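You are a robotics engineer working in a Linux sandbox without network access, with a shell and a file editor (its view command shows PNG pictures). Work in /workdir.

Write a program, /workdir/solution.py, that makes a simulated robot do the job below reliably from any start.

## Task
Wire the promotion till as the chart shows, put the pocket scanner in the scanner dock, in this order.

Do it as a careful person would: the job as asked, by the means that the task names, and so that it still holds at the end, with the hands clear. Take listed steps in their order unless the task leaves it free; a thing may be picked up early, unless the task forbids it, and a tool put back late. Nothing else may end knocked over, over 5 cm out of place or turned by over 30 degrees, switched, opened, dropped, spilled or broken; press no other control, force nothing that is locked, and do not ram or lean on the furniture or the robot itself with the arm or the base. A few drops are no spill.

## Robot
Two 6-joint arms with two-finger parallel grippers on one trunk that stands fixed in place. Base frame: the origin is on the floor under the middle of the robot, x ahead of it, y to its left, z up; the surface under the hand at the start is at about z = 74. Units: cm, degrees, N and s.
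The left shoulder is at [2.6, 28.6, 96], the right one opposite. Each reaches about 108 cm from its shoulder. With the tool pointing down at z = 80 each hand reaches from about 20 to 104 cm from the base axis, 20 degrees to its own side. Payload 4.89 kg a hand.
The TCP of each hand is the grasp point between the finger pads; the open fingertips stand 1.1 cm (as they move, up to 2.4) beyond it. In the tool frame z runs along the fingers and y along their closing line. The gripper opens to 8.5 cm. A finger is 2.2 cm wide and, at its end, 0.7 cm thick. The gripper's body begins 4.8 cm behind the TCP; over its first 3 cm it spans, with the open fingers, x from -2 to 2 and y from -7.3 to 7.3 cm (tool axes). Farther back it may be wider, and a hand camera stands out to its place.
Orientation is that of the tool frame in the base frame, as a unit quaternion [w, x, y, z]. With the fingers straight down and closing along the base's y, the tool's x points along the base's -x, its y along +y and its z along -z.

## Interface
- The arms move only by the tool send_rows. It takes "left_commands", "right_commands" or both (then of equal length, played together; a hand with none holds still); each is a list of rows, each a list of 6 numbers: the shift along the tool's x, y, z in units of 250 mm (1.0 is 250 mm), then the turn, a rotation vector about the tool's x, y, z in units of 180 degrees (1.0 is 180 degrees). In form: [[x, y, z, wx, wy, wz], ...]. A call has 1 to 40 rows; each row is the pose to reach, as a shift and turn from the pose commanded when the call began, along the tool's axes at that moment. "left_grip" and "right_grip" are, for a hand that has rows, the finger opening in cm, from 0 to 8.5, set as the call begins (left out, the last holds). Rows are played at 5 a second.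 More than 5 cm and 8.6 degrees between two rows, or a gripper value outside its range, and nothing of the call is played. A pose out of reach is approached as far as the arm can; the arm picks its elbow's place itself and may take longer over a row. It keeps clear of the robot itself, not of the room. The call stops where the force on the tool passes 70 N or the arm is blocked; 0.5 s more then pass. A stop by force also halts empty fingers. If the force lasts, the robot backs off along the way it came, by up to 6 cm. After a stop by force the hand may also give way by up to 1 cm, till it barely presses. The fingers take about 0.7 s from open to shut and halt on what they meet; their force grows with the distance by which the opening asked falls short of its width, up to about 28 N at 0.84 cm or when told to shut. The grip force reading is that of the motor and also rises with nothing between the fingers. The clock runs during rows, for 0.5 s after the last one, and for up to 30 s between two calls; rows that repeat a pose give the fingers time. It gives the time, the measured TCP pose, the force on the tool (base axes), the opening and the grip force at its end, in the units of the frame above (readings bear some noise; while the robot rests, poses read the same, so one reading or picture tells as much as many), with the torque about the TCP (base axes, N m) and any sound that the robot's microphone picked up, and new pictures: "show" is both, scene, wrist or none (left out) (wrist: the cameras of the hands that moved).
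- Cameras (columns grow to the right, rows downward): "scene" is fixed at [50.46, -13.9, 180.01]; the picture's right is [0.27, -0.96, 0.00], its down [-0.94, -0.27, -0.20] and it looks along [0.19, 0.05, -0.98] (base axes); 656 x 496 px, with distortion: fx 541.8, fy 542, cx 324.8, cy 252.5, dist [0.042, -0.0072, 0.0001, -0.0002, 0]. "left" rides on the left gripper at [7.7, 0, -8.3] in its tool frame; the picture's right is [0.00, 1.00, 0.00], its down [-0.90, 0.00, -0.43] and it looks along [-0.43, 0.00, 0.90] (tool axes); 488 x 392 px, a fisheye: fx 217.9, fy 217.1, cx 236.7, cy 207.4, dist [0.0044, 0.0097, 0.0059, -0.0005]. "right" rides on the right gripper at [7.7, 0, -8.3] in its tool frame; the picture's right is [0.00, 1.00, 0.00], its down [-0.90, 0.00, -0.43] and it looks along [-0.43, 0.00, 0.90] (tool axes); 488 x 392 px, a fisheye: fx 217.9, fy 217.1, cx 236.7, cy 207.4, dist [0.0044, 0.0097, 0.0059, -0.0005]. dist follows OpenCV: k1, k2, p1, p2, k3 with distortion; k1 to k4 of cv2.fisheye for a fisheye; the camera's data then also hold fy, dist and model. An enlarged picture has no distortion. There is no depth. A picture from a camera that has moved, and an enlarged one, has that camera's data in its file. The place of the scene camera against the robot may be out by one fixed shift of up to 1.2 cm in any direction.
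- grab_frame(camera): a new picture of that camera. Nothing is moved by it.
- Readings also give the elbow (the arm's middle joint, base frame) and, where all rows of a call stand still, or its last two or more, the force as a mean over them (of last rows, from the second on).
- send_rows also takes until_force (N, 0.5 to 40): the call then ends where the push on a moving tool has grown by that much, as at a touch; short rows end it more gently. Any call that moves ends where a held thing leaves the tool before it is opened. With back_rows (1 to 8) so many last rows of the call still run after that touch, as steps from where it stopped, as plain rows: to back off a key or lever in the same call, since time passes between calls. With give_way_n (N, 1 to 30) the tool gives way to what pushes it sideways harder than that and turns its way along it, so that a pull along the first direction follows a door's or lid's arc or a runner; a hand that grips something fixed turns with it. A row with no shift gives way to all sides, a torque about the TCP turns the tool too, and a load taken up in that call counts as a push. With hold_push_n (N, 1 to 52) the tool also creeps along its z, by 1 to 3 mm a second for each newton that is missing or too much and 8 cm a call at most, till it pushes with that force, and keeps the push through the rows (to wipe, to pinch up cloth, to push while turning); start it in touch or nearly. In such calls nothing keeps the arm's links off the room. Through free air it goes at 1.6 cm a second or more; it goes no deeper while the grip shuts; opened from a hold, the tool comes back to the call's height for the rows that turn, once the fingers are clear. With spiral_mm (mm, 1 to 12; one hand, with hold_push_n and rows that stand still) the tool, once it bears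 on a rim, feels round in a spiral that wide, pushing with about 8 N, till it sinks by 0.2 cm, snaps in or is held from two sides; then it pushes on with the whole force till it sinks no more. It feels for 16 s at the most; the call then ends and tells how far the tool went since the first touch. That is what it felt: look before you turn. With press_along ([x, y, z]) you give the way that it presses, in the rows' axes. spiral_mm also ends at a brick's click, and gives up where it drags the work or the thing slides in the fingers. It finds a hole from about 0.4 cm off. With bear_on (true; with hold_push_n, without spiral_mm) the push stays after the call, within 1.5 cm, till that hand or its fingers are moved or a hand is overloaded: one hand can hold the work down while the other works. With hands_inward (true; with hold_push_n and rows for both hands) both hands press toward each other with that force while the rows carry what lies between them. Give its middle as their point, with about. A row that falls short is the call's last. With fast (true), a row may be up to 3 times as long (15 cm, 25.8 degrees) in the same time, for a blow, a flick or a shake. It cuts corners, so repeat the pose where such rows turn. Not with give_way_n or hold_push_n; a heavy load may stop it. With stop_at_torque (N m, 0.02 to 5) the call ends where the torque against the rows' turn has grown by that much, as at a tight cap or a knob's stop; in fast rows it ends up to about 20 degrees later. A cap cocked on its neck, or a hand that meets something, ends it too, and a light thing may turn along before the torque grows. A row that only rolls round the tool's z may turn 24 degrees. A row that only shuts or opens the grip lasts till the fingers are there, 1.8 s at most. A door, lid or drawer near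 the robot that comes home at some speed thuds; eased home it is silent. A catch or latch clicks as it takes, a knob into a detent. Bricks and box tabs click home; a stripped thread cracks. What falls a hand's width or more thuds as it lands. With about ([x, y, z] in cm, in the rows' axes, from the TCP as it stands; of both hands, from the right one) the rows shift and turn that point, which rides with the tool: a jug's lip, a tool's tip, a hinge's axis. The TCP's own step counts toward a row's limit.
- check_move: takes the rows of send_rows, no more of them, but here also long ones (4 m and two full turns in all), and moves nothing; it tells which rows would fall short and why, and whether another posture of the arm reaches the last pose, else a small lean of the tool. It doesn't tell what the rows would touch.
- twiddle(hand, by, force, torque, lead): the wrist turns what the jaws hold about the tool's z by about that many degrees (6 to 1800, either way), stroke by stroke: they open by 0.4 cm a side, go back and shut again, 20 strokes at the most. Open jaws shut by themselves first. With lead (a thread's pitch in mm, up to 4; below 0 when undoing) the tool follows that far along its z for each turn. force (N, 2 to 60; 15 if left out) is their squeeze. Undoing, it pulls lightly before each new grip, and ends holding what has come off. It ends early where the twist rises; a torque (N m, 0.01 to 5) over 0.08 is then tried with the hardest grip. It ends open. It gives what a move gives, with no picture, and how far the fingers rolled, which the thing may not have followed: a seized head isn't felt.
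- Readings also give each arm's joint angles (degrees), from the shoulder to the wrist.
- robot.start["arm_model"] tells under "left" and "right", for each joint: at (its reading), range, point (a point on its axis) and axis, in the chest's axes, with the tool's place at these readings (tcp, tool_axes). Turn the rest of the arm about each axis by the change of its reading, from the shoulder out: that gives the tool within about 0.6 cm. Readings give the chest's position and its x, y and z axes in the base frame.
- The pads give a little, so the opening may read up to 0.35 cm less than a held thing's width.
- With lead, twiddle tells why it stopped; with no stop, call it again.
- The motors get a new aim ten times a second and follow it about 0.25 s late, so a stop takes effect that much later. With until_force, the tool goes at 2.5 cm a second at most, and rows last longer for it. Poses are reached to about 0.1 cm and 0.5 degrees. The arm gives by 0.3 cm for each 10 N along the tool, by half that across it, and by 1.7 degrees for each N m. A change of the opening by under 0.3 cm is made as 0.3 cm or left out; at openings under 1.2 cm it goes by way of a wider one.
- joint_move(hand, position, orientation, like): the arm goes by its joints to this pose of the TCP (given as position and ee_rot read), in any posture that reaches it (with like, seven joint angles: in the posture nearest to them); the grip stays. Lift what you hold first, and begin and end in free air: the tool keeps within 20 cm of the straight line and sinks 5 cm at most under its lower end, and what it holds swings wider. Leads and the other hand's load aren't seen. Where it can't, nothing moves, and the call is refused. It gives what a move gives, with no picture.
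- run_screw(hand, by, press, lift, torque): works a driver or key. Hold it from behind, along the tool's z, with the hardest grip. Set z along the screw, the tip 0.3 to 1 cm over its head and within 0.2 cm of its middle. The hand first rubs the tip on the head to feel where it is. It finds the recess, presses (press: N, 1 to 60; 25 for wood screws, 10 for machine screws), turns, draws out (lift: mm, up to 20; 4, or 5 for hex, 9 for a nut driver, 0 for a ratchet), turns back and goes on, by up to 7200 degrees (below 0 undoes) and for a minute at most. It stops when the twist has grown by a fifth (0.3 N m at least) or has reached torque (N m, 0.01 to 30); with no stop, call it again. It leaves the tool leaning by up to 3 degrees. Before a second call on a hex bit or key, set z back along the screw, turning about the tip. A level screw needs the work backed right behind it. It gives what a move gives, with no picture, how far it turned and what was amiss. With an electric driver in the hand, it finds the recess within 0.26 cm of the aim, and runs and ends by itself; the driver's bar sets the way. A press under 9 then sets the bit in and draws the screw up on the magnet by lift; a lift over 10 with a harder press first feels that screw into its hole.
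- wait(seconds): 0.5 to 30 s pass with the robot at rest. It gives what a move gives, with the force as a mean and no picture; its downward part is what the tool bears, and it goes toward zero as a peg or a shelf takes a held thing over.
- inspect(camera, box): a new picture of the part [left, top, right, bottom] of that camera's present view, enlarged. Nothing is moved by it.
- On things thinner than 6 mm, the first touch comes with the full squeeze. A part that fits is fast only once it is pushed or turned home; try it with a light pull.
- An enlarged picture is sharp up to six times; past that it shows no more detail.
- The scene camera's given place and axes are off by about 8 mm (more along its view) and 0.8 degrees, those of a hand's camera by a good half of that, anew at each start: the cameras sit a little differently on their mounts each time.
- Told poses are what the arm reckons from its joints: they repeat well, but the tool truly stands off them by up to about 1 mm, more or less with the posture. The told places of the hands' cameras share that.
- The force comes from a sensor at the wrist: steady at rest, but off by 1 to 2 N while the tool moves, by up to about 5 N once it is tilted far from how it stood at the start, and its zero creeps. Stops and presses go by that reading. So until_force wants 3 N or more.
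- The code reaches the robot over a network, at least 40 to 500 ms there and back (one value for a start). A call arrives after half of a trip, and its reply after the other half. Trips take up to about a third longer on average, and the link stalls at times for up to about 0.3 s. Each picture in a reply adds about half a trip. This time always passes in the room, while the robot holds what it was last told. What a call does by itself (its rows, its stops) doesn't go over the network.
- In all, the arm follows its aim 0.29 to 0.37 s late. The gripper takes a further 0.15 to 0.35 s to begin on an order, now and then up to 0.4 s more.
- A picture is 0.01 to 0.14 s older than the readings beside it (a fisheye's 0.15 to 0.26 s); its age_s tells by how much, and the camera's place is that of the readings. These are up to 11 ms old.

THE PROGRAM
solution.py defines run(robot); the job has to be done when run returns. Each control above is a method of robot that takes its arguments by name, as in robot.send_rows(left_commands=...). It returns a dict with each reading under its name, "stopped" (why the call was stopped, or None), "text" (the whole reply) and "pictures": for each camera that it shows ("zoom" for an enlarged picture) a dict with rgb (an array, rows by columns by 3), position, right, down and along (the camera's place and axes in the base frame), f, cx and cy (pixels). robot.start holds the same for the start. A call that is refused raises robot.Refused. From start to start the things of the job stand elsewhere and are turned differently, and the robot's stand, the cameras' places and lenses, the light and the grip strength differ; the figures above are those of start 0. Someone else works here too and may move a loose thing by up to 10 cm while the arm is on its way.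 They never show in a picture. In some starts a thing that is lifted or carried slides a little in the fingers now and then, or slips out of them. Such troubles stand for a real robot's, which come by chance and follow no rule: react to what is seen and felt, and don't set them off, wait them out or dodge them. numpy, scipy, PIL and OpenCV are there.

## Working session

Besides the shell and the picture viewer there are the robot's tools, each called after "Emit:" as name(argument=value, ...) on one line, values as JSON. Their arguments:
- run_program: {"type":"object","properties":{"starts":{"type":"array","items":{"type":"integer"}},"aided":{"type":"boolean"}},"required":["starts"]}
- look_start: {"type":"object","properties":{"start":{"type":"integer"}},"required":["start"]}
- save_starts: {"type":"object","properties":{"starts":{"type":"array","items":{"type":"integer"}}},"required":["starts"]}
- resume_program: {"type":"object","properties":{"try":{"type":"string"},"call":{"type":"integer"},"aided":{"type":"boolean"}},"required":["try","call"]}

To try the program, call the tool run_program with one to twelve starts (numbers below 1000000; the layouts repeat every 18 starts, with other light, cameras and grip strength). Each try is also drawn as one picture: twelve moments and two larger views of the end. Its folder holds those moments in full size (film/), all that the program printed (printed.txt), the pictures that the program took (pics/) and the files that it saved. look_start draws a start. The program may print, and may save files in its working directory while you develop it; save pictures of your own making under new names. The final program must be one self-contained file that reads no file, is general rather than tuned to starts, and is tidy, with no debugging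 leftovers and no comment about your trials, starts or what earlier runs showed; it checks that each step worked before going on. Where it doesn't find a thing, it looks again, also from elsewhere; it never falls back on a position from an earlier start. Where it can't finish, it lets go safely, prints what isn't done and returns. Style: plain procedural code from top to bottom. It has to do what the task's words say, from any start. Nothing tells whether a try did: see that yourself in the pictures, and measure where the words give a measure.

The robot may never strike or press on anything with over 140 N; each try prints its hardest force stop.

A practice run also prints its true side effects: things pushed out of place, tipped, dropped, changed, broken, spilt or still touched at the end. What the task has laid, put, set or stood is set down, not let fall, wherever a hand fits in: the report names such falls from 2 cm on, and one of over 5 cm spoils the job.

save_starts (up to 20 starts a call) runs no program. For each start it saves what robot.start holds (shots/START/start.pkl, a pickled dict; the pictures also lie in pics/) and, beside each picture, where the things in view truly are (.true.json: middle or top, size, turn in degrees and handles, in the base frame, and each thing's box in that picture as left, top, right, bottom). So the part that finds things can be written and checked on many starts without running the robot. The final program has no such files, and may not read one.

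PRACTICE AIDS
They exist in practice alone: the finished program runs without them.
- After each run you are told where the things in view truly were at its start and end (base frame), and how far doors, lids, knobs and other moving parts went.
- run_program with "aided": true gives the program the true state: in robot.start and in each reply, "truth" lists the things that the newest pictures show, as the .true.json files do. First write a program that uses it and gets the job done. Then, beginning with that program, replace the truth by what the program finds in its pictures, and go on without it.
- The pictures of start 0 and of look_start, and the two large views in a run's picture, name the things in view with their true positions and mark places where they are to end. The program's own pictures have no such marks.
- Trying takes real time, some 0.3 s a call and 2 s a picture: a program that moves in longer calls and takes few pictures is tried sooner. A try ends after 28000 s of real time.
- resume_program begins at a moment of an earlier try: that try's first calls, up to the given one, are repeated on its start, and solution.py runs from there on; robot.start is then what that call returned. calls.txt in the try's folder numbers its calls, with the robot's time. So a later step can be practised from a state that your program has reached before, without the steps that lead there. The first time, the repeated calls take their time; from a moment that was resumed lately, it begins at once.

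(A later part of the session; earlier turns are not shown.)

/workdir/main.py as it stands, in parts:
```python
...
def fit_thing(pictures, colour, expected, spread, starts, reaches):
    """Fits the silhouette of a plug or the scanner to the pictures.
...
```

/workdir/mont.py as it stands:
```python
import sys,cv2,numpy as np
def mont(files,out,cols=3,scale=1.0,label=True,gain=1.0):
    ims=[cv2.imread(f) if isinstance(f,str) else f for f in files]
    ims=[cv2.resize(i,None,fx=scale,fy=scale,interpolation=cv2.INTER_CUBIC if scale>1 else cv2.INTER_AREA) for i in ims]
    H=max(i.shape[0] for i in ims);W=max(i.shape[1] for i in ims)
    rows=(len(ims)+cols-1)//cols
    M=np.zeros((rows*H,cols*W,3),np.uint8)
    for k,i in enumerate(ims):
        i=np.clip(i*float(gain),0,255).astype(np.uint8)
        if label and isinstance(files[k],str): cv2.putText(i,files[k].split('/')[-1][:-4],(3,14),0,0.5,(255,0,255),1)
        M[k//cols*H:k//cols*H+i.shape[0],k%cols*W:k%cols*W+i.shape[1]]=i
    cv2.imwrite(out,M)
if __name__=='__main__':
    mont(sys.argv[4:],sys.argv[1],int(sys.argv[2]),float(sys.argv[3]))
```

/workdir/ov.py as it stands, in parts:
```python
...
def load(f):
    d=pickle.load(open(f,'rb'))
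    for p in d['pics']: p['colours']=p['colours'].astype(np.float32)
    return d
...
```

```bash
cd /workdir && sed -n '800,$p' main.py; cat dev.py; cat mk.sh; cat brief.py
```

```text
    path = [lifted, ready]
    if abs(lifted[0][1] - ready[0][1]) > 1.5:
        path[1:1] = [(np.array([min(lifted[0][0], behind[0][0]), *lifted[0][1:]]), lifted[1]), behind]
    if not all(move(job, hand, goal, 1.5) and holding(job, hand) for goal in path):
        return None
    seen = fit_held_plug(job, hand, socket["colour"], held)
    if seen is None:
        return held
    if has_slid(held, seen) and socket["misses"] % 2 == 0:
        return seen
    # Across the fingers the plug is taken as seen, so that it shares the camera's error with the socket.
    return held[0] + (0, np.clip(seen[0][1], -0.15, 0.15), 0), held[1]


def push_home(job, hand, socket, held):
    """Pushes the plug straight into the socket. True if it clicked."""
    move(job, hand, plugging_pose(socket, held, -0.6), 0.1, until_force=24)
    return "snap" in str(job["reply"].get("heard"))


def put_plug_down(job, hand, socket, held):
    """Draws the plug back from the socket and lays it on the counter."""
    here = tool_pose(job, hand)
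    out = -seen_from(seat(socket), placed(here, held))[0][0]
    back = here[0] - max(0.0, 5.0 - out) * socket["pose"][1][:, 0], here[1]
    move(job, hand, back, 0.6)
    drop = placed(back, held)[0][2] - COUNTER_Z - PLUG_HALF[2]
    move(job, hand, raised(back, -drop), 0.4, until_force=4)


def let_go_of_plug(job, hand):
    set_fingers(job, hand, PLUG_OPENING)
    position, axes = tool_pose(job, hand)
    move(job, hand, (position - 4 * axes[:, 2], axes), 1.5)


def plug_in(job, hand, socket, held):
    """Takes the held plug to the socket and pushes it in; if it doesn't click, lays it down again."""
    now = carry_plug(job, hand, socket, held)
    clicked = False
    if now and move_exactly(job, hand, plugging_pose(socket, now, PIN_LENGTH[socket["colour"]] + 0.5), 0.6):
        clicked = push_home(job, hand, socket, now)
        socket["misses"] += not clicked
    if not clicked and holding(job, hand):
        put_plug_down(job, hand, socket, now or held)
    let_go_of_plug(job, hand)
    return clicked


def push_again(job, hand, socket, out, last_try):
    """Takes hold of a plug that sticks out and pushes it home. If the last try fails, draws it out."""
    plug = seat(socket, out)
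    grasp = plug_grasp(plug, 15)
    if travel(job, hand, raised(grasp, 3), PLUG_OPENING + 0.5) and lower_onto(job, hand, grasp, 0.3):
        held = grip_plug(job, hand, plug, True)
        if held and not push_home(job, hand, {**socket, "misses": 0}, held) and last_try:
            put_plug_down(job, hand, socket, held)
    let_go_of_plug(job, hand)


def sticks_out(job, hand, socket):
    """How far from home the plug in this socket is, or None if no plug is seen in it."""
    rolls = (0, -30, 30, -60, 60, 90) if socket["colour"] == ROUND_PIN else (0,)
    starts = [(-out, 0, 0, roll, 0, 0) for roll in rolls for out in (0, 0.4, 0.8)]
    for lean, yaw in ((15, 0), (20, 25)):
        if travel(job, hand, aim(seat(socket)[0], 20, lean, yaw), opening=6.0):
            plug, share = fit_thing([close_view(job, hand, seat(socket)[0], 3.2)], socket["colour"], seat(socket),
                                    (1, 0.15, 0.03, 60, 2, 4), starts, (0.3, 0.15, 0.06))
            if share > 0.7:
                return -seen_from(seat(socket), plug)[0][0]
    return None


def check_socket(job, socket):
    """Looks whether a plug is home in the socket, and sees to one that is only partly in."""
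    hand = hand_for(socket["pose"][0])
    out = sticks_out(job, hand, socket)
    for last_try in (False, True):
        if out is not None and out > HOME_WITHIN:
            push_again(job, hand, socket, out, last_try)
            out = sticks_out(job, hand, socket)
    socket["wired"] = out is not None and out <= HOME_WITHIN
    return socket["wired"]


def wire_end(job, socket, other):
    """Plugs one end of a lead into this socket and checks that it is home."""
    hand = hand_for(socket["pose"][0])
    for _ in range(4):
        if socket["wired"]:
            break
        measure_socket(job, hand, socket)
        plug = find_plug(job, hand, socket, other)
        if plug is None:
            break
        held = pick_plug(job, hand, socket["colour"], plug)
        if held:
            plug_in(job, hand, socket, held)
            check_socket(job, socket)


def wire_lead(job, colour):
    """Plugs in both ends: first one that might slide off the counter, else the nearer one."""
    first, second = (socket for socket in job["sockets"] if socket["colour"] == colour)
    if not first["wired"] and not second["wired"]:
        distances = []
        for socket, other in ((second, first), (first, second)):
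            plug = find_plug(job, hand_for(socket["pose"][0]), socket, other)
            distances.append(socket["pose"][0][0] - plug[0][0] if plug else 10.0)
        if (distances[0] > distances[1]) == (max(distances) > 16):
            first, second = second, first
    wire_end(job, first, second)
    wire_end(job, second, first)


def wire_till(job):
    """Wires the leads in the chart's order, then checks every socket and makes good what is amiss."""
    for _ in range(3):
        for colour, _, _ in CHART:
            wire_lead(job, colour)
        for socket in sorted(job["sockets"], key=lambda socket: -socket["pose"][0][1]):
            check_socket(job, socket)
        if all(socket["wired"] for socket in job["sockets"]):
            return True
    return False


# ---------------------------------------------------------------- the scanner

def dock_of(job):
    return next(socket for socket in job["sockets"] if socket["device"] == "scanner dock")


def find_scanner(job):
    """Finds the scanner's pose from two places above the counter and keeps it in the job."""
    dock_y = dock_of(job)["pose"][0][1]
    xs, ys = row_x(job) + np.arange(-24, 24, 0.3), dock_y + np.arange(-24, 48, 0.3)
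    if job["scanner"] is None:
        places = [(row_x(job) - 8, dock_y + 8), (row_x(job) - 12, dock_y + 26), (row_x(job), dock_y - 8)]
    else:
        x, y, _ = job["scanner"][0]
        places = [(min(x - 4, row_x(job)), y), (row_x(job) - 8, dock_y + 8), (row_x(job) - 12, dock_y + 26)]
    job["scanner"] = None
    for x, y in places:
        if not travel(job, "right", (np.array([x, y, 100.0]), tool_axes(15)), opening=8.5):
            continue
        picture = wide_view(job, "right")
        like = likeness(picture, "teal")
        column = np.mean([cv2.blur(sample(like, project(picture, grid(xs, ys, COUNTER_Z + z))), (9, 9))
                          for z in np.arange(1, 10)], axis=0)
        if column.max() < 0.35:
            continue
        i, j = np.mean(np.nonzero(column > 0.9 * column.max()), axis=1).astype(int)
        rough = np.array([xs[i], ys[j], COUNTER_Z + SCANNER_HALF[2]]), np.eye(3)
        pictures = []
        for yaw in (-25, 25):
            if travel(job, "right", aim(rough[0], 30, 18, yaw)):
                pictures.append(close_view(job, "right", rough[0], 8.5))
        if pictures:
            pose, share = fit_thing(pictures, "teal", rough, (3, 3, 0.1, 0.5, 0.5, 200),
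                                    [(0, 0, 0, 0, 0, yaw) for yaw in range(-90, 90, 30)], (2.0, 1.0, 0.5, 0.2, 0.1))
            if share > 0.5:
                job["scanner"] = pose
                return True
    return False


def scanner_grasp(scanner, quarter, lean=20):
    """The tool pose that takes the scanner's upper part, after that many quarter turns round it."""
    axes = scanner[1] @ tool_axes(lean, 90 * quarter)
    return scanner[0] + scanner[1][:, 2] * (SCANNER_HALF[2] - 2.2) - 0.5 * axes[:, 2], axes


def pick_scanner(job):
    """Takes the scanner by its top. Returns its pose in the tool frame, or None."""
    scanner, job["scanner"] = job["scanner"], None
    boxes = obstacles(job)
    job["scanner"] = scanner
    choices = []
    for quarter in range(4):
        grasp = scanner_grasp(scanner, quarter)
        width = 2 * SCANNER_HALF[1 - quarter % 2]
        yaw = abs(angles(grasp[1] @ TOOL_DOWN)[2])
        if yaw < 110 and clearance(boxes, grasp, width + 2) > 0.3 and reachable(job, "right", raised(grasp, 7.5)):
            choices.append((yaw + 120 * (quarter % 2), quarter, width))
    if not choices:
        return None
    _, quarter, width = min(choices)
    if not travel(job, "right", raised(scanner_grasp(scanner, quarter), 6.5), opening=width + 2):
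        return None
    picture = close_view(job, "right", scanner[0] + UP, 6.5)
    scanner, share = fit_thing([picture], "teal", scanner, (0.5, 0.5, 0.05, 0.1, 0.1, 5), [np.zeros(6)], (0.6, 0.3, 0.1))
    if share < 0.45:
        return None
    scanner = resting(picture, scanner, SCANNER_HALF, SCANNER_ROUNDING)
    grasp = scanner_grasp(scanner, quarter)
    if not move(job, "right", grasp, 0.5, until_force=4) or abs(set_fingers(job, "right", 0) - width) > 0.5:
        set_fingers(job, "right", width + 2)
        return None
    job["scanner"] = None
    position, axes = seen_from(tool_pose(job, "right"), scanner)
    return position * (1, 0, 1), axes @ turn(z=180 * (quarter // 2))


def fit_held_scanner(job, held):
    """The scanner's pose in the tool frame: as it was taken, unless it is seen to have slid."""
    tool = tool_pose(job, "right")
    expected = placed(tool, held)
    broad = abs(held[1][1, 1]) > 0.7
    spread = (0.5, 0.05, 1, 0.5, 8, 1) if broad else (0.05, 0.5, 1, 8, 0.5, 1)
    starts = [(0, 0, -slide, tilt * (not broad), tilt * broad, 0) for slide in (0, 1, 2, 3) for tilt in (0, -10, 10)]
    seen, share = fit_thing([close_view(job, "right", expected[0], 6.5)], "teal", expected, spread, starts,
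                            (0.5, 0.25, 0.1))
    foot = np.array([0, 0, -SCANNER_HALF[2]]), np.eye(3)
    slid = np.linalg.norm(placed(seen, foot)[0] - placed(expected, foot)[0]) > 0.6
    return seen_from(tool, seen) if slid and share > 0.55 else held


def carry_scanner(job, held, above):
    """Carries the scanner to that pose, in front of the devices if they are in the way."""
    here = tool_pose(job, "right")
    x, y, z = placed(here, held)[0]
    level = max(z, above[0][2])
    path = [raised(here, level - z)]
    if y > above[0][1] + 5 and x < row_x(job):
        lane = min(x, row_x(job) - 6)
        path += [tool_for((np.array([lane, at, level]), above[1]), held) for at in (y, above[0][1])]
    path.append(tool_for(raised(above, level - above[0][2]), held))
    return all(move(job, "right", pose, 1.2) and holding(job, "right") for pose in path)


def stand_scanner(job, held, foot, rim):
    """Carries the scanner over a rim that high and stands it on `foot`. True if it stands there."""
    goal = raised(foot, SCANNER_HALF[2])
    goal = max((goal, (goal[0], goal[1] @ turn(z=180))), key=lambda pose: tool_for(pose, held)[1][0, 2])
    now = held
    for x, y in ((0, 0), (0, 0), (0.35, 0), (-0.35, 0), (0, 0.35), (0, -0.35)):
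        target = goal[0] + (x, y, 0), goal[1]
        arrived = carry_scanner(job, now, raised(target, rim + 1.2))
        if not holding(job, "right"):
            return False
        now = fit_held_scanner(job, held)
        if arrived and move_exactly(job, "right", tool_for(raised(target, rim + 0.5), now), 1.0):
            move(job, "right", tool_for(raised(target, -0.6), now), 0.25, until_force=6)
            if placed(tool_pose(job, "right"), now)[0][2] < goal[0][2] + 0.6:
                job["scanner"] = goal
                return True
            move(job, "right", tool_for(raised(target, rim + 1.2), now), 1.0)
    return False


def let_go_of_scanner(job, held):
    """Opens the fingers, but only once the scanner rests on something."""
    if job["scanner"] is None and holding(job, "right"):
        here = tool_pose(job, "right")
        drop = placed(here, held)[0][2] - SCANNER_HALF[2] - COUNTER_Z
        move(job, "right", raised(here, -drop - 0.5), 0.25, until_force=5)
    set_fingers(job, "right", min(8.5, finger_gap(job, "right") + 2))
    rise(job, "right")


def parking_place(job):
    """Beyond the end of the row and behind it, where no lead and no hand at work comes."""
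    return placed(dock_of(job)["pose"], (np.array([10.0, -15.0, COUNTER_Z - SOCKET_Z]), np.eye(3)))


def clear_scanner(job):
    """Stands the scanner out of the way of the wiring."""
    for _ in range(4):
        if not find_scanner(job):
            return False
        foot = parking_place(job)
        x, y, _ = job["scanner"][0]
        if x > row_x(job) + 5 and y < foot[0][1] + 5:
            return True
        held = pick_scanner(job)
        if held:
            stand_scanner(job, held, foot, 0.6)
            let_go_of_scanner(job, held)
    return False


def is_docked(job, floor):
    """Whether the scanner is seen standing on the floor of the dock's pocket."""
    expected = raised(floor, SCANNER_HALF[2])
    pictures = [close_view(job, "right", expected[0], 7.5) for yaw in (-25, 25)
                if travel(job, "right", aim(expected[0], 28, 18, yaw), opening=8.5)]
    if not pictures:
        return False
    seen, share = fit_thing(pictures, "teal", expected, (0.3, 0.3, 0.5, 2, 2, 3), [np.zeros(6)], (0.5, 0.25, 0.1))
    return share > 0.4 and np.linalg.norm(seen[0] - expected[0]) < 1.0


def dock_scanner(job):
    """Puts the scanner into the dock's pocket and checks that it stands in it."""
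    floor = placed(dock_of(job)["pose"], (POCKET_FLOOR, np.eye(3)))
    for _ in range(4):
        held = find_scanner(job) and pick_scanner(job)
        if not held:
            continue
        if not stand_scanner(job, held, floor, POCKET_DEPTH) and holding(job, "right"):
            stand_scanner(job, held, parking_place(job), 0.6)
        let_go_of_scanner(job, held)
        if is_docked(job, floor):
            return True
    return False


# ---------------------------------------------------------------- the job

def do_job(job):
    """Does the steps in their order. Returns what is left undone."""
    if not find_sockets(job):
        return ["the sockets were not all found, so nothing is wired and the scanner is not docked"]
    for hand in HANDS:
        own = [socket for socket in job["sockets"] if hand_for(socket["pose"][0]) == hand]
        own.sort(key=lambda socket: (socket["colour"] == "white", abs(abs(socket["pose"][0][1]) - 28)))
        calibrate(job, hand, own)
        for socket in sorted(own, key=lambda socket: socket["pose"][0][1]):
            measure_socket(job, hand, socket)
    clear_scanner(job)
    if not wire_till(job):
        undone = [f"the {s['colour']} lead is not in {s['name']}" for s in job["sockets"] if not s["wired"]]
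        return undone + ["the scanner is not docked, as the wiring comes first"]
    return [] if dock_scanner(job) else ["the scanner is not in its dock"]


def run(robot):
    job = {"robot": robot, "reply": robot.start, "sockets": [], "scanner": None,
           "tints": {hand: [] for hand in HANDS}, "mounting": {hand: np.zeros(6) for hand in HANDS}}
    for hand in HANDS:
        develop(job, hand, robot.start["pictures"][hand])
    undone = do_job(job)
    for hand in HANDS:
        rest(job, hand)
    print("Not done: " + "; ".join(undone) + "." if undone else "The till is wired and the scanner is in its dock.")


# ======== practice harness (not part of the program)
import re as _re, pickle as _pk, time as _time, functools as _ft, traceback as _tb
np.set_printoptions(precision=2, suppress=True, linewidth=220)
_D = {"n": 0, "job": None, "truth": {}, "calls": 0}
def _fmt(v):
    if isinstance(v, tuple) and len(v) == 2 and isinstance(v[1], np.ndarray) and v[1].shape == (3, 3):
        return f"<{v[0]} {np.round(angles(v[1]), 1)}>"
    if isinstance(v, (tuple, list)): return "(" + ", ".join(_fmt(x) for x in v) + ")"
    if isinstance(v, dict): return v.get("name", "") + ("/" + v["colour"] if "colour" in v else "")
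    if isinstance(v, (float, np.floating)): return f"{v:.2f}"
    if isinstance(v, np.ndarray) and v.size > 12: return "."
    return str(v)
def _log(*a):
    print(f"[{_D['calls']}|{_D['job']['reply']['clock']:.0f}]", *a)
def _wrap(name, post=None, args=True):
    f = globals()[name]
    @_ft.wraps(f)
    def g(*a, **k):
        r = f(*a, **k)
        _log(name, *[_fmt(x) for x in a[1:] if args and not isinstance(x, (tuple, list))], "->", _fmt(r), post(a, r) if post else "")
        return r
    globals()[name] = g
def _truth(colour, near):
    name = "pocket scanner" if colour == "teal" else colour + " plug"
    ts = [t for t in _D["truth"] or [] if t["name"] == name]
    if not ts: return None
    return min(ts, key=lambda t: np.linalg.norm(np.array(t["centre"]) - near))
_fit_thing = fit_thing
def fit_thing(pictures, colour, expected, spread, starts, reaches):
    t0 = _time.time()
    pose, share = _fit_thing(pictures, colour, expected, spread, starts, reaches)
    import sys
    who = sys._getframe(1).f_code.co_name
    t = _truth(colour, pose[0]); note = ""
    if t:
        c = pose[0] + (0 if colour == "teal" else pose[1][:, 0] * (PIN_LENGTH[colour] - 1) / 2)
        note = f"ERR {c - t['centre']} yaw {(angles(pose[1])[2] - t['yaw']) % 180 - 90:.1f} tilt {t['tilt']} z {t['foot_top_z']}"
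    _D["n"] += 1
    _log(f"  fit{_D['n']:03d} {who} {colour} {_fmt(pose)} share {share:.2f} n{len(starts)} {_time.time() - t0:.1f}s", note)
    _pk.dump(dict(who=who, pics=[{k: (v.astype(np.float16) if k == "colours" else v) for k, v in p.items() if k != "rgb"} for p in pictures], colour=colour, expected=expected,
                  spread=spread, starts=starts, reaches=reaches, pose=pose, share=share, truth=t, reply={k: v for k, v in _D["job"]["reply"].items() if k not in ("pictures", "truth", "text")}), open(f"fit{_D['n']:03d}.pkl", "wb"))
    return pose, share
_send = send
def send(job, hand, rows, opening=None, **options):
    r = _send(job, hand, rows, opening, **options)
    extra = [l for l in r["text"].split("\n") if not l.startswith(("clock", "left_", "right_", "chest", "left j", "right j"))]
    if extra or r["stopped"] or "until_force" in options:
        _log("   send", hand, options.get("until_force", ""), [_re.sub(r"stopped in row (\d+) .*?: (.{22}).*", r"STOP\1 \2", e) for e in extra], "at", r[hand + "_position"], "F", r[hand + "_ft_force"], "gap", r[hand + "_finger_gap"], r[hand + "_finger_force"])
    return r
_wrap("find_sockets", lambda a, r: [(s["colour"], s["pose"][0][:2].round(1).tolist()) for s in a[0]["sockets"]])
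_wrap("calibrate", lambda a, r: a[0]["mounting"][a[1]])
_wrap("measure_socket", lambda a, r: _fmt(a[2]["pose"]))
_wrap("push_home", lambda a, r: f"rel {seen_from(seat(a[2]), placed(tool_pose(a[0], a[1]), a[3]))[0]} heldy {a[3][0][1]:.2f}")
_wrap("grip_plug", lambda a, r: finger_gap(a[0], a[1]))
_slid = has_slid
def has_slid(held, seen):
    b = []
    for position, axes in (held, seen):
        x, _, z = (position + np.outer((1, -1), axes[:, 0]) * PLUG_HALF[0] - CAMERA_PLACE).T
        b.append(np.degrees(np.arctan2(x, z)))
    _log("slid?", b[1] - b[0], _slid(held, seen))
    return _slid(held, seen)
for _n in "find_plug pick_plug sidle_up lower_onto fit_held_plug carry_plug push_again sticks_out put_plug_down plug_in wire_end find_scanner pick_scanner fit_held_scanner stand_scanner clear_scanner dock_scanner is_docked carry_scanner".split() + globals().get("_MORE", []):
    if _n in globals(): _wrap(_n)
_do_job = do_job
def do_job(job):
    _D["job"] = job
    return globals().get("_instead", _do_job)(job)
class _Spy:
    def __init__(self, robot): self._r = robot
    def __getattr__(self, name):
        v = getattr(self._r, name)
        if not callable(v) or name == "Refused": return v
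        def call(**k):
            r = v(**k); _D["calls"] += 1
            if r.get("truth"): _D["truth"] = r["truth"]
            if name == "check_move" and _D.setdefault("cm", {}).setdefault(r["text"][:12], _D["calls"]) == _D["calls"]: _log("check_move", {k: v for k, v in r.items() if k != "truth"})
            return r
        return call
_run = run
def run(robot):
    _run(_Spy(robot))
    print("\n" + " " * 2500)
#!/bin/bash
cd /workdir; cat main.py dev.py "$@" > solution.py; python3 -c "import solution"
import sys,re
for f in sys.argv[1:]:
    print('==',f.split('/')[1]); out=''; name=''
    for l in open(f).read().split('\n'):
        m=re.match(r'\[(\d+)\|\d+\] +(\w+)',l)
        if not m:
            if l.strip(): out+='\n'+l[:300]
            continue
        k=m[2]; r=l.split('->')[-1].strip()
        if k=='measure_socket':
            name=f" ;{m[1]} "+re.search(r"(\w+)( socket)?/(\w)",l).expand(r"\1/\3")
            if 'False' in r: out+=name+' NOSOCK'
        elif k=='find_plug':
            out+=name; name=''
            if r=='None': out+=' NOPLUG'
        elif k=='pick_plug' and r.startswith('None'): out+=' NOPICK'
        elif k=='grip_plug' and r.startswith('None'): out+=' NOGRIP'
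        elif k=='sidle_up': out+=' SIDLE'+r[:1]
        elif k=='is_docked': out+=' docked:'+r[:1]
        elif k=='carry_plug' and r=='None': out+=' NOCARRY'
        elif k=='slid' and 'True' in l: out+=' SLID'+re.search(r'slid\? (\[.*?\])',l)[1]
        elif k=='fit_held_plug' and r=='None': out+=' NOHELD'
        elif k=='send':
            u=re.search(r'send \w+ (\d*) ?\[(.*)\] at (\[.*?\]) F (\[.*?\])',l)
            if 'left the' in l or 'held thing' in l: out+=' LEFT'
            elif u[1]=='' and 'STOP' in l: out+=' STOP'+u[2]
            elif u[1] and 'STOP' in l: out+=f" |{u[1]}"
            if 'thud' in l: out+=' THUD'
        elif k=='push_home': out+=' ok' if r.startswith('True') else ' MISS'+re.search(r'rel \[ *([-\d.]+)',r)[1]
        elif k=='sticks_out' and (r=='None' or abs(float(r))>0.12): out+=' chk'+re.search(r'(\w+)( socket)?/(\w)',l).expand(r'(\1/\3)')+r
        elif k=='push_again': out+=' AGAIN'
        elif k.endswith('_scanner') and not k.startswith('fit') and r[:1] in 'FN': out+=f' {k[:-8]}:'+r[:1]
    print(out)
```

View /workdir/start0/pics/000_scene.png

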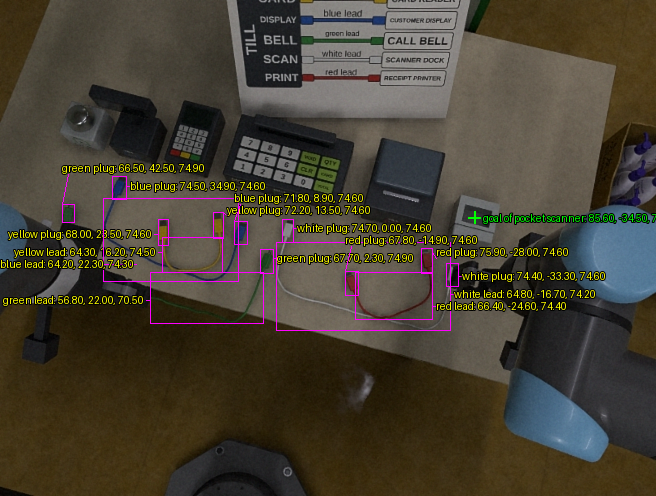

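```bash
cd /workdir && ls; ls runs | tail -30; ls shots | head -50; python3 brief.py runs/011_start*/printed.txt
```

```text
brief.py
col.py
dev.py
fails.py
geo1.py
geo2.py
geo3.py
lib0.py
main.py
main_009.py
mk.sh
mont.py
obs.pkl
ov.py
p1.py
pics
runs
shots
solution.py
start0
t1.py
t10.py
t11.py
t12.py
t2.py
t3.py
t4.py
t5.py
t6.py
t7.py
t8.py
t9.py
v
007_start17
007_start4
007_start7
008_start0
008_start4
008_start7
009_start0
009_start1
009_start12
009_start17
009_start4
009_start7
010_start1
010_start12
010_start17
010_start2
010_start4
010_start7
011_start0
011_start10
011_start11
011_start12
011_start13
011_start14
011_start2
011_start3
011_start5
011_start6
011_start8
011_start9
0
1
10
11
12
13
14
15
16
17
2
3
4
5
6
7
8
9
== 011_start0
 ;80 SCAN/w ;118 CARD/y ok ;149 reader/y ok ;181 display/b ok ;212 DISPLAY/b ok ;246 BELL/g ok ;274 bell/g ok ;306 SCAN/w ok ;337 dock/w ok ;372 printer/r ok ;403 PRINT/r ok |6 docked:T
The till is wired and the scanner is in its dock.
== 011_start10
 |6 ;79 printer/r ;114 reader/y ok ;145 CARD/y ok ;178 DISPLAY/b ok ;208 display/b ok ;243 bell/g ok ;273 BELL/g ok ;310 SCAN/w |5 SIDLET ok THUD ;349 dock/w ok ;384 PRINT/r ok ;416 printer/r ok chk(BELL/g)None ;493 BELL/g NOGRIP NOPICK ;513 BELL/g LEFT NOCARRY chk(BELL/g)None ;544 BELL/g LEFT NOGRIP NOPICK ;563 BELL/g ok |6 docked:T
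The till is wired and the scanner is in its dock.
== 011_start11
 |6 ;80 PRINT/r ;118 reader/y ok ;146 CARD/y ok ;179 display/b ok ;209 DISPLAY/b ok ;243 BELL/g ok ;274 bell/g ok ;309 SCAN/w ok ;339 dock/w MISS0.13 |4 chk(dock/w)None ;378 dock/w ok ;411 PRINT/r ok ;440 printer/r |5 ok |6 docked:T
The till is wired and the scanner is in its dock.
== 011_start12
 pick:N pick:N pick:N pick:N clear:F ;80 printer/r ;114 CARD/y ok ;145 reader/y ok ;179 DISPLAY/b |5 SIDLET ok ;217 display/b ok ;251 bell/g ok ;281 BELL/g |24 ok ;318 dock/w |24 ok ;349 SCAN/w ok ;385 printer/r ok ;417 PRINT/r NOCARRY chk(PRINT/r)None ;446 PRINT/r NOCARRY chk(PRINT/r)None ;475 PRINT/r NOCARRY chk(PRINT/r)None ;504 PRINT/r NOCARRY chk(PRINT/r)None chk(CARD/y)0.16 chk(PRINT/r)None ;579 PRINT/r NOCARRY chk(PRINT/r)None ;608 PRINT/r NOCARRY chk(PRINT/r)None ;637 PRINT/r NOCARRY chk(PRINT/r)None ;666 PRINT/r NOCARRY chk(PRINT/r)None chk(CARD/y)0.16 chk(PRINT/r)None ;741 PRINT/r NOCARRY chk(PRINT/r)None ;770 PRINT/r NOCARRY chk(PRINT/r)None ;799 PRINT/r NOCARRY chk(PRINT/r)None ;828 PRINT/r NOCARRY chk(PRINT/r)None chk(CARD/y)0.17 MISS0.02 AGAIN chk(PRINT/r)None
Not done: the red lead is not in the till's PRINT socket; the scanner is not docked, as the wiring comes first.
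== 011_start13
 |6 ;84 PRINT/r ;121 reader/y ok ;152 CARD/y ok ;184 display/b ok ;213 DISPLAY/b ok ;245 bell/g ok ;273 BELL/g ok ;309 dock/w ok ;340 SCAN/w ok ;375 PRINT/r |24 ok ;405 printer/r ok |6 docked:T
The till is wired and the scanner is in its dock.
== 011_start14
 ;82 SCAN/w ;117 reader/y ok ;146 CARD/y ok ;179 display/b ok ;207 DISPLAY/b ok ;240 bell/g ok ;268 BELL/g ok ;301 SCAN/w ok ;329 dock/w ok ;361 printer/r ok ;392 PRINT/r ok |6 docked:T
The till is wired and the scanner is in its dock.
== 011_start2
 |6 ;94 printer/r ;133 reader/y ok ;164 CARD/y ok ;197 display/b ok ;228 DISPLAY/b ok ;262 BELL/g ok ;291 bell/g ok ;327 dock/w ok ;358 SCAN/w ok ;397 printer/r ok ;426 PRINT/r ok |6 docked:T
The till is wired and the scanner is in its dock.
== 011_start3
 ;80 dock/w ;117 reader/y ok ;145 CARD/y ok ;178 DISPLAY/b ok ;207 display/b ok ;240 BELL/g ok ;271 bell/g ok ;306 dock/w ok ;336 SCAN/w ok ;373 PRINT/r ok ;403 printer/r ok |6 docked:T
The till is wired and the scanner is in its dock.
== 011_start5
 |6 ;80 PRINT/r ;119 reader/y ok ;150 CARD/y |5 SIDLET ok ;187 DISPLAY/b ok ;215 display/b ok ;247 bell/g ok ;276 BELL/g ok ;311 SCAN/w ok ;340 dock/w |24 MISS-0.92 |4 chk(dock/w)None ;376 dock/w ok ;408 printer/r ok ;438 PRINT/r ok |6 docked:T
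The till is wired and the scanner is in its dock.
== 011_start6
 |6 ;108 printer/r ;145 CARD/y |24 ok ;175 reader/y ok ;207 DISPLAY/b ok ;237 display/b ok ;270 bell/g ok ;298 BELL/g ok ;336 dock/w ok ;368 SCAN/w ok ;402 PRINT/r ok ;433 printer/r ok |6 docked:T
The till is wired and the scanner is in its dock.
== 011_start8
 ;80 printer/r ;119 CARD/y ok ;147 reader/y ok ;180 display/b ok ;208 DISPLAY/b ok ;242 bell/g ok ;272 BELL/g ok ;315 dock/w NOPICK ;334 dock/w NOPICK ;353 dock/w NOPICK ;372 dock/w NOPICK ;392 SCAN/w ok ;429 printer/r ok ;460 PRINT/r ok chk(dock/w)None ;535 dock/w NOPICK ;546 dock/w NOPICK ;557 dock/w NOPICK ;568 dock/w NOPICK chk(dock/w)None ;625 dock/w NOPICK ;636 dock/w NOPICK ;647 dock/w NOPICK ;658 dock/w NOPICK chk(dock/w)None
Not done: the white lead is not in the scanner dock; the scanner is not docked, as the wiring comes first.
== 011_start9
 |6 ;80 dock/w ;115 reader/y ok ;146 CARD/y ok ;178 DISPLAY/b ok ;206 display/b ok ;238 BELL/g |24 ok ;267 bell/g ok ;303 dock/w ok ;332 SCAN/w |24 ok ;364 PRINT/r ok ;395 printer/r ok |6 docked:T
The till is wired and the scanner is in its dock.
```

```bash
cd /workdir && for s in 0 3 14; do echo == $s; grep -n -E "scanner|send right (6|4) " runs/011_start$s/printed.txt | head -12 | cut -c1-230; done
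```

```text
== 0
10:[68|109] measure_socket right the scanner dock/white -> True <[ 80.83 -34.62  77.  ] [ 0.   0.  -0.3]>
14:[87|139]   fit001 find_scanner teal <[ 75.1  -44.36  79.02] [0.1 0.3 0.1]> share 0.99 n6 0.4s ERR [-0.2  -0.06  0.02] yaw 0.1 tilt 0 z [74.0, 84.0]
15:[87|139] find_scanner -> True 
17:[93|143]   fit002 pick_scanner teal <[ 75.16 -44.33  79.  ] [0.1 0.4 0.2]> share 0.97 n1 0.0s ERR [-0.14 -0.03  0.  ] yaw 0.2 tilt 0 z [74.0, 84.0]
18:[94|148]    send right 4 [] at [75.04, -44.34, 82.27] F [0.6, 1.1, 0.0] gap 6.64 0.2
19:[95|150] pick_scanner -> <[0.99 0.   3.12] [-179.9  -20.   179.9]> 
20:[99|160] carry_scanner -> True 
21:[100|160]   fit003 fit_held_scanner teal <[ 90.96 -49.8   80.03] [-0.2 -3.7 -0.2]> share 0.79 n12 0.3s ERR [ 0.06 -0.1  -0.77] yaw 0.8 tilt 0 z [75.7, 85.8]
22:[100|160] fit_held_scanner -> <[ 1.08 -0.1   3.86] [180.  -16.2 179.9]> 
23:[102|164]    send right 6 [] at [90.73, -49.62, 82.45] F [0.7, 0.6, -0.6] gap 4.61 27.5
24:[102|164] stand_scanner 0.60 -> True 
25:[110|176]   fit004 find_scanner teal <[ 90.35 -49.7   79.03] [ 0.2  0.2 -0.6]> share 0.97 n6 0.3s ERR [-0.15 -0.1   0.03] yaw 0.4 tilt 0 z [74.0, 84.0]
== 3
13:[80|119] measure_socket right the scanner dock/white -> True <[ 80.92 -14.44  77.  ] [ 0.   0.  -0.1]>
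14:[87|128]   fit001 find_scanner teal <[ 78.02 -24.61  79.04] [-0.1  0.1 -4.9]> share 0.94 n6 0.4s ERR [-0.08  0.09  0.04] yaw 0.1 tilt 0 z [74.0, 84.0]
15:[87|128] find_scanner -> True 
17:[93|133]   fit002 pick_scanner teal <[ 78.09 -24.59  79.03] [-0.1  0.2 -4.9]> share 0.96 n1 0.0s ERR [-0.01  0.11  0.03] yaw 0.1 tilt 0 z [74.0, 84.0]
18:[94|137]    send right 4 [] at [77.93, -24.58, 82.28] F [0.1, 0.1, -1.4] gap 6.65 0.0
19:[95|139] pick_scanner -> <[0.95 0.   3.16] [ 179.8  -20.  -179.6]> 
20:[97|144] carry_scanner -> True 
21:[98|144]   fit003 fit_held_scanner teal <[ 91.14 -29.39  79.98] [ 0.5 -3.8 -0.1]> share 0.74 n12 0.4s ERR [ 0.24  0.11 -0.82] yaw -0.1 tilt 1 z [75.8, 85.9]
22:[98|144] fit_held_scanner -> <[0.98 0.1  4.06] [-179.7  -16.5  179.9]> 
23:[101|150]    send right 6 [] at [90.67, -29.57, 82.57] F [-0.2, -0.2, -2.3] gap 4.6 27.6
24:[101|150] stand_scanner 0.60 -> True 
25:[109|161]   fit004 find_scanner teal <[ 90.32 -29.47  79.04] [-0.   0.1  0.1]> share 0.95 n6 0.3s ERR [-0.08  0.13  0.04] yaw 0.1 tilt 0 z [74.0, 84.0]
== 14
10:[68|129] measure_socket right the scanner dock/white -> True <[ 86.11 -34.51  77.  ] [0.  0.  0.2]>
14:[89|169]   fit001 find_scanner teal <[ 89.75 -45.91  79.04] [ 0.   0.2 13.6]> share 0.96 n6 0.3s ERR [0.15 0.09 0.04] yaw 0.6 tilt 0 z [74.0, 84.0]
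15:[89|169] find_scanner -> True 
17:[95|176]   fit002 pick_scanner teal <[ 89.82 -45.95  79.03] [-0.   0.3 13.3]> share 0.96 n1 0.0s ERR [0.22 0.05 0.03] yaw 0.3 tilt 0 z [74.0, 84.0]
18:[96|181]    send right 4 [] at [89.66, -45.93, 82.33] F [-0.9, -1.5, 0.4] gap 6.63 0.1
19:[97|184] pick_scanner -> <[ 0.96 -0.    3.19] [ 179.7  -20.1 -179.8]> 
20:[99|189] carry_scanner -> True 
21:[100|189]   fit003 fit_held_scanner teal <[ 96.31 -49.47  80.12] [ 0.1 -3.1  0.3]> share 0.76 n12 0.3s ERR [ 0.41  0.03 -0.68] yaw 0.3 tilt 0 z [75.8, 85.8]
22:[100|189] fit_held_scanner -> <[1.02 0.   3.84] [ 179.7  -17.  -180. ]> 
23:[102|195]    send right 6 [] at [96.07, -49.51, 82.38] F [-0.6, -1.2, 0.0] gap 4.59 23.5
24:[102|195] stand_scanner 0.60 -> True 
25:[110|208]   fit004 find_scanner teal <[ 95.76 -49.46  79.13] [0.  0.1 0.2]> share 0.97 n6 0.3s ERR [0.06 0.04 0.13] yaw 0.2 tilt 0 z [74.0, 84.0]
```

```bash
cd /workdir && python3 - <<'E'
import json,glob
for s in range(18):
    seen={}
    for f in glob.glob(f'shots/{s}/pics/*.true.json'):
        d=json.load(open(f))
        ts=d if isinstance(d,list) else d.get('things',d)
        for t in ts:
            if t['name'] in('pocket scanner','scanner dock'): seen[t['name']]=t
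    print(s,{k:(v.get('centre'),v.get('yaw')) for k,v in seen.items()})
E
```

```text
0 {'pocket scanner': ([75.3, -44.3, 79.0], 90.0)}
1 {'pocket scanner': ([80.0, -26.0, 79.0], 63.0)}
2 {'pocket scanner': ([75.0, -10.6, 79.0], -109.0)}
3 {'pocket scanner': ([78.1, -24.7, 79.0], -95.0)}
4 {'pocket scanner': ([76.4, -7.4, 79.0], -2.0)}
5 {'pocket scanner': ([72.2, -23.5, 79.0], -164.0)}
6 {'pocket scanner': ([76.8, -8.5, 79.0], 178.0)}
7 {'pocket scanner': ([86.7, -39.7, 79.0], 173.0)}
8 {'pocket scanner': ([72.8, -3.3, 79.0], 71.0)}
9 {'pocket scanner': ([83.3, -25.4, 79.0], 25.0)}
10 {'pocket scanner': ([78.9, -31.1, 79.0], -144.0)}
11 {'pocket scanner': ([76.2, -8.0, 79.0], -65.0)}
12 {'pocket scanner': ([80.8, -0.6, 79.0], 128.0)}
13 {'pocket scanner': ([80.0, -22.6, 79.0], 49.0)}
14 {'pocket scanner': ([89.6, -46.0, 79.0], 103.0)}
15 {'pocket scanner': ([78.2, -34.7, 79.0], -56.0)}
16 {'pocket scanner': ([70.8, -24.1, 79.0], 112.0)}
17 {'pocket scanner': ([86.2, -18.0, 79.0], 18.0)}
```

```bash
cd /workdir && grep -h -E "fit[0-9]+ fit_held_scanner" runs/011_start*/printed.txt | cut -c1-170; cat ov.py | head -30; python3 ov.py runs/011_start3 3
```

```text
[100|160]   fit003 fit_held_scanner teal <[ 90.96 -49.8   80.03] [-0.2 -3.7 -0.2]> share 0.79 n12 0.3s ERR [ 0.06 -0.1  -0.77] yaw 0.8 tilt 0 z [75.7, 85.8]
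[490|805]   fit058 fit_held_scanner teal <[ 85.48 -34.85  85.72] [ 0.6 -0.  -0.5]> share 0.76 n12 0.3s ERR [ 0.08 -0.15 -0.08] yaw -0.5 tilt 2 z [80.8, 90.9]
[96|146]   fit003 fit_held_scanner teal <[ 96.34 -34.44  80.59] [-0.   1.4  0. ]> share 0.79 n12 0.3s ERR [ 0.24  0.06 -0.11] yaw 0.0 tilt 0 z [75.7, 85.7]
[648|1028]   fit090 fit_held_scanner teal <[ 90.82 -19.44  86.09] [0.  0.5 0. ]> share 0.81 n12 0.3s ERR [ 0.22  0.06 -0.11] yaw 0.0 tilt 0 z [81.2, 91.2]
[99|178]   fit003 fit_held_scanner teal <[ 90.95 -44.46  78.9 ] [-0.1  1.8 -0.1]> share 0.83 n12 0.4s ERR [ 0.05  0.14 -0.1 ] yaw -0.1 tilt 0 z [74.0, 84.0]
[531|944]   fit065 fit_held_scanner teal <[ 85.58 -29.48  86.12] [ 0.1  0.9 -0.3]> share 0.77 n12 0.3s ERR [-0.02  0.02 -0.08] yaw -0.3 tilt 0 z [81.2, 91.2]
[103|165]   fit003 fit_held_scanner teal <[ 96.   -44.38  80.76] [-0.1  0.7  0.3]> share 0.79 n12 0.3s ERR [ 0.1   0.12 -0.04] yaw -0.7 tilt 0 z [75.8, 85.9]
[492|798]   fit060 fit_held_scanner teal <[ 90.65 -29.37  86.13] [0.3 1.  0.1]> share 0.78 n12 0.3s ERR [ 0.05  0.13 -0.07] yaw 0.1 tilt 0 z [81.2, 91.3]
[100|189]   fit003 fit_held_scanner teal <[ 96.31 -49.47  80.12] [ 0.1 -3.1  0.3]> share 0.76 n12 0.3s ERR [ 0.41  0.03 -0.68] yaw 0.3 tilt 0 z [75.8, 85.8]
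[478|928]   fit060 fit_held_scanner teal <[ 90.81 -34.47  86.09] [-0.2  1.  -0.1]> share 0.80 n12 0.3s ERR [ 0.31  0.03 -0.11] yaw -0.1 tilt 0 z [81.2, 91.2]
[114|232]   fit003 fit_held_scanner teal <[ 90.92 -34.52  80.66] [-0.1  1.2  0.3]> share 0.77 n12 0.3s ERR [ 0.02 -0.02 -0.14] yaw 0.3 tilt 0 z [75.8, 85.8]
[509|1034]   fit058 fit_held_scanner teal <[ 85.62 -19.53  86.01] [ 0.   0.1 -1. ]> share 0.76 n12 0.3s ERR [ 0.02 -0.03 -0.09] yaw -1.0 tilt 1 z [81.1, 91.1]
[98|144]   fit003 fit_held_scanner teal <[ 91.14 -29.39  79.98] [ 0.5 -3.8 -0.1]> share 0.74 n12 0.4s ERR [ 0.24  0.11 -0.82] yaw -0.1 tilt 1 z [75.8, 85.9]
[489|755]   fit058 fit_held_scanner teal <[ 85.62 -14.28  86.11] [-0.   0.6 -0.3]> share 0.82 n12 0.4s ERR [ 0.12  0.12 -0.19] yaw -0.3 tilt 0 z [81.3, 91.3]
[100|163]   fit003 fit_held_scanner teal <[ 91.16 -44.51  78.88] [-0.3  0.8  0.4]> share 0.88 n12 0.3s ERR [ 0.16 -0.01 -0.12] yaw -0.6 tilt 0 z [74.0, 84.0]
[525|858]   fit064 fit_held_scanner teal <[ 85.61 -29.66  86.06] [-0.2  0.6  0.6]> share 0.82 n12 0.3s ERR [ 0.21 -0.06 -0.14] yaw 0.6 tilt 0 z [81.2, 91.2]
[126|228]   fit003 fit_held_scanner teal <[ 91.18 -34.76  80.69] [  -0.6    0.3 -179.6]> share 0.84 n12 0.3s ERR [ 0.08 -0.26 -0.11] yaw 0.4 tilt 0 z [75.8, 85.8]
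[520|941]   fit058 fit_held_scanner teal <[ 85.89 -19.75  85.92] [-0.3  1.   0.2]> share 0.80 n12 0.3s ERR [ 0.39 -0.15 -0.18] yaw 0.2 tilt 1 z [81.1, 91.2]
[100|163]   fit003 fit_held_scanner teal <[ 91.31 -39.41  80.23] [ 0.2 -3.4  0.3]> share 0.78 n12 0.3s ERR [ 0.41  0.09 -0.67] yaw 0.3 tilt 0 z [75.9, 85.9]
[97|162]   fit003 fit_held_scanner teal <[ 91.28 -29.25  80.7 ] [0.2 1.  0.1]> share 0.80 n12 0.3s ERR [ 0.18  0.15 -0.1 ] yaw 0.1 tilt 0 z [75.8, 85.8]
[480|828]   fit059 fit_held_scanner teal <[ 85.73 -14.29  86.05] [-0.1  0.5 -0.1]> share 0.83 n12 0.2s ERR [ 0.23  0.11 -0.15] yaw -0.1 tilt 0 z [81.2, 91.2]
import sys,pickle,numpy as np,cv2
import main as M
from mont import mont
def load(f):
    d=pickle.load(open(f,'rb'))
    for p in d['pics']: p['colours']=p['colours'].astype(np.float32)
    return d
def draw(d,pose=None,k=0,scale=1):
    p=d['pics'][k]; pose=pose or d['pose']
    im=np.clip(p['colours'][...,::-1]*170,0,255).astype(np.uint8).copy()
    e=M.edges_of(d['colour'],M.seen_from(pose,p['pose'])[0])
    for u in M.project(p,pose[0]+e[0]@pose[1].T): cv2.circle(im,tuple(np.int32(np.round(u*8))),8,(255,0,255),-1,cv2.LINE_AA,3)
    return im
if __name__=='__main__':
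    ims=[]
    for n in sys.argv[2:]:
        d=load(f'{sys.argv[1]}/fit{int(n):03d}.pkl')
        for k in range(len(d['pics'])):
            im=draw(d,k=k); cv2.putText(im,f"{n} {d['who']} {d['share']:.2f}",(3,14),0,0.5,(255,0,255),1); ims.append(im)
    mont(ims,'v/a.png',3,1)
```

View /workdir/v/a.png

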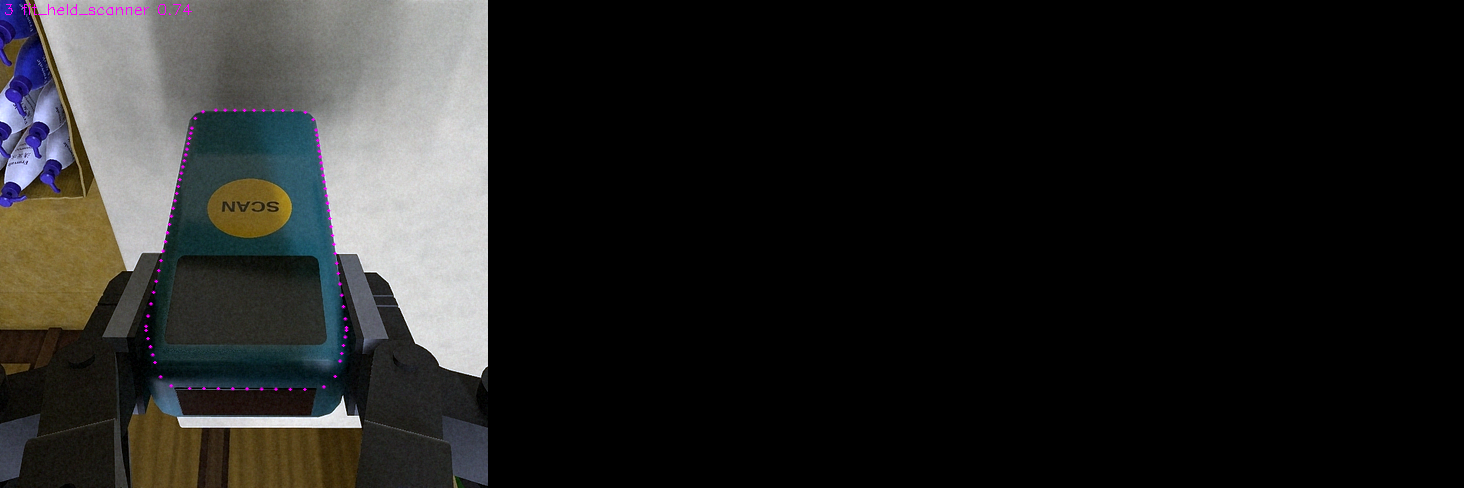

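```bash
cd /workdir && cat > t13.py <<'E'
import glob,pickle,numpy as np,main as M
from ov import load
np.set_printoptions(precision=2,suppress=True)
for f in sorted(glob.glob('runs/01[01]_start*/fit*.pkl')):
    import os
    d=pickle.load(open(f,'rb'))
    if d['who']!='fit_held_scanner': continue
    d=load(f)
    p1,s1=M.fit_thing(d['pics'],'teal',d['expected'],d['spread'],[np.zeros(6)],(0.25,0.1))
    p2,s2=M.fit_thing(d['pics'],'teal',d['expected'],d['spread'],d['starts'],d['reaches'])
    t=d['truth']['centre']
    print(f[5:],'true slide',np.array(t)-d['expected'][0],'single',p1[0]-d['expected'][0],round(s1,2),'multi',p2[0]-d['expected'][0],round(s2,2))
E
python3 t13.py
```

```text
010_start1/fit003.pkl true slide [-0.04  0.04  0.02] single [ 0.07 -0.1  -0.14] 0.92 multi [ 0.07 -0.1  -0.14] 0.92
010_start1/fit049.pkl true slide [-0.08 -0.02  0.06] single [ 0.09 -0.1  -0.05] 0.85 multi [ 0.1  -0.1  -0.05] 0.85
010_start1/fit050.pkl true slide [-0.23  0.12  0.84] single [ 0.03 -0.   -0.08] 0.73 multi [ 0.03 -0.   -0.08] 0.73
010_start1/fit051.pkl true slide [-0.17  0.12  0.86] single [ 0.02 -0.02 -0.01] 0.73 multi [ 0.02 -0.01 -0.  ] 0.73
010_start12/fit003.pkl true slide [ 0.01 -0.05 -0.02] single [-0.11  0.23 -0.1 ] 0.84 multi [-0.11  0.24 -0.1 ] 0.85
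010_start12/fit050.pkl true slide [ 0.06 -0.04 -0.01] single [ 0.08  0.08 -0.08] 0.9 multi [ 0.08  0.08 -0.08] 0.9
010_start12/fit051.pkl true slide [-0.02 -0.13  0.83] single [ 0.03  0.03 -0.1 ] 0.71 multi [ 0.02  0.03 -0.09] 0.71
010_start12/fit052.pkl true slide [-0.03 -0.19  0.89] single [ 0.04 -0.02  0.02] 0.7 multi [ 0.04 -0.02  0.02] 0.7
010_start17/fit003.pkl true slide [ 0.03  0.08 -0.04] single [ 0.24  0.07 -0.16] 0.82 multi [ 0.24  0.07 -0.16] 0.81
010_start17/fit054.pkl true slide [-0.06 -0.02 -0.05] single [ 0.14  0.02 -0.15] 0.88 multi [ 0.14  0.02 -0.15] 0.88
010_start4/fit003.pkl true slide [-0.02 -0.1   0.01] single [-0.02 -0.08 -0.13] 0.79 multi [-0.09 -0.04  0.67] 0.42
010_start4/fit004.pkl true slide [ 0.17 -0.08 -0.69] single [ 0.22 -0.03 -0.74] 0.73 multi [ 0.19 -0.03 -0.74] 0.83
010_start4/fit050.pkl true slide [ 0.23 -0.06 -0.06] single [ 0.12 -0.07 -0.12] 0.87 multi [ 0.12 -0.07 -0.12] 0.87
010_start7/fit051.pkl true slide [0.09 0.06 0.01] single [ 0.23 -0.16 -0.03] 0.84 multi [ 0.23 -0.16 -0.03] 0.84
011_start0/fit003.pkl true slide [ 0.11 -0.01  0.04] single [ 0.15 -0.1  -0.06] 0.7 multi [ 0.17 -0.11 -0.73] 0.79
011_start0/fit058.pkl true slide [ 0.1   0.01 -0.36] single [ 0.17 -0.12 -0.28] 0.57 multi [ 0.18 -0.14 -0.44] 0.76
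011_start10/fit003.pkl true slide [-0.04 -0.03 -0.  ] single [ 0.2   0.02 -0.11] 0.79 multi [ 0.21  0.02 -0.11] 0.79
011_start10/fit090.pkl true slide [-0.11 -0.07  0.03] single [ 0.11 -0.01 -0.09] 0.81 multi [ 0.11 -0.01 -0.09] 0.81
011_start11/fit003.pkl true slide [ 0.08 -0.08 -1.85] single [0.15 0.05 0.11] 0.58 multi [ 0.12  0.06 -1.95] 0.83
011_start11/fit065.pkl true slide [ 0.13 -0.01  0.01] single [ 0.1   0.   -0.06] 0.78 multi [ 0.11  0.   -0.07] 0.77
011_start13/fit003.pkl true slide [-0.01 -0.02 -0.06] single [ 0.08  0.11 -0.1 ] 0.77 multi [ 0.09  0.11 -0.1 ] 0.79
011_start13/fit060.pkl true slide [ 0.06 -0.03 -0.05] single [ 0.12  0.09 -0.12] 0.78 multi [ 0.11  0.09 -0.12] 0.78
011_start14/fit003.pkl true slide [-0.24 -0.02  0.04] single [ 0.19  0.01 -0.08] 0.73 multi [ 0.17  0.01 -0.63] 0.76
011_start14/fit060.pkl true slide [-0.25 -0.03  0.02] single [ 0.07  0.01 -0.09] 0.8 multi [ 0.06  0.01 -0.09] 0.8
011_start2/fit003.pkl true slide [0.13 0.09 0.04] single [ 0.15  0.07 -0.09] 0.76 multi [ 0.16  0.07 -0.1 ] 0.77
011_start2/fit058.pkl true slide [ 0.1   0.05 -0.01] single [ 0.11  0.02 -0.09] 0.75 multi [ 0.12  0.02 -0.1 ] 0.76
011_start3/fit003.pkl true slide [ 0.04 -0.   -0.04] single [ 0.23  0.1  -0.02] 0.69 multi [ 0.28  0.1  -0.85] 0.74
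011_start3/fit058.pkl true slide [ 0.03 -0.03  0.02] single [ 0.17  0.09 -0.18] 0.81 multi [ 0.15  0.09 -0.18] 0.82
011_start5/fit003.pkl true slide [-0.06 -0.01 -1.81] single [ 0.14 -0.02 -0.05] 0.48 multi [ 0.1  -0.02 -1.92] 0.88
011_start5/fit064.pkl true slide [-0.11  0.01  0.01] single [ 0.1  -0.05 -0.13] 0.81 multi [ 0.1  -0.05 -0.13] 0.82
011_start6/fit003.pkl true slide [-0.05  0.18  0.02] single [ 0.03 -0.09 -0.09] 0.84 multi [ 0.03 -0.09 -0.09] 0.84
011_start6/fit058.pkl true slide [-0.17  0.03 -0.05] single [ 0.23 -0.12 -0.23] 0.8 multi [ 0.23 -0.12 -0.23] 0.8
011_start8/fit003.pkl true slide [-0.08 -0.02  0.03] single [ 0.2   0.06 -0.09] 0.7 multi [ 0.33  0.08 -0.64] 0.78
011_start9/fit003.pkl true slide [ 0.09 -0.01 -0.02] single [ 0.27  0.14 -0.13] 0.8 multi [ 0.27  0.14 -0.12] 0.8
011_start9/fit059.pkl true slide [-0.15 -0.    0.01] single [ 0.09  0.11 -0.14] 0.84 multi [ 0.09  0.11 -0.14] 0.83
```

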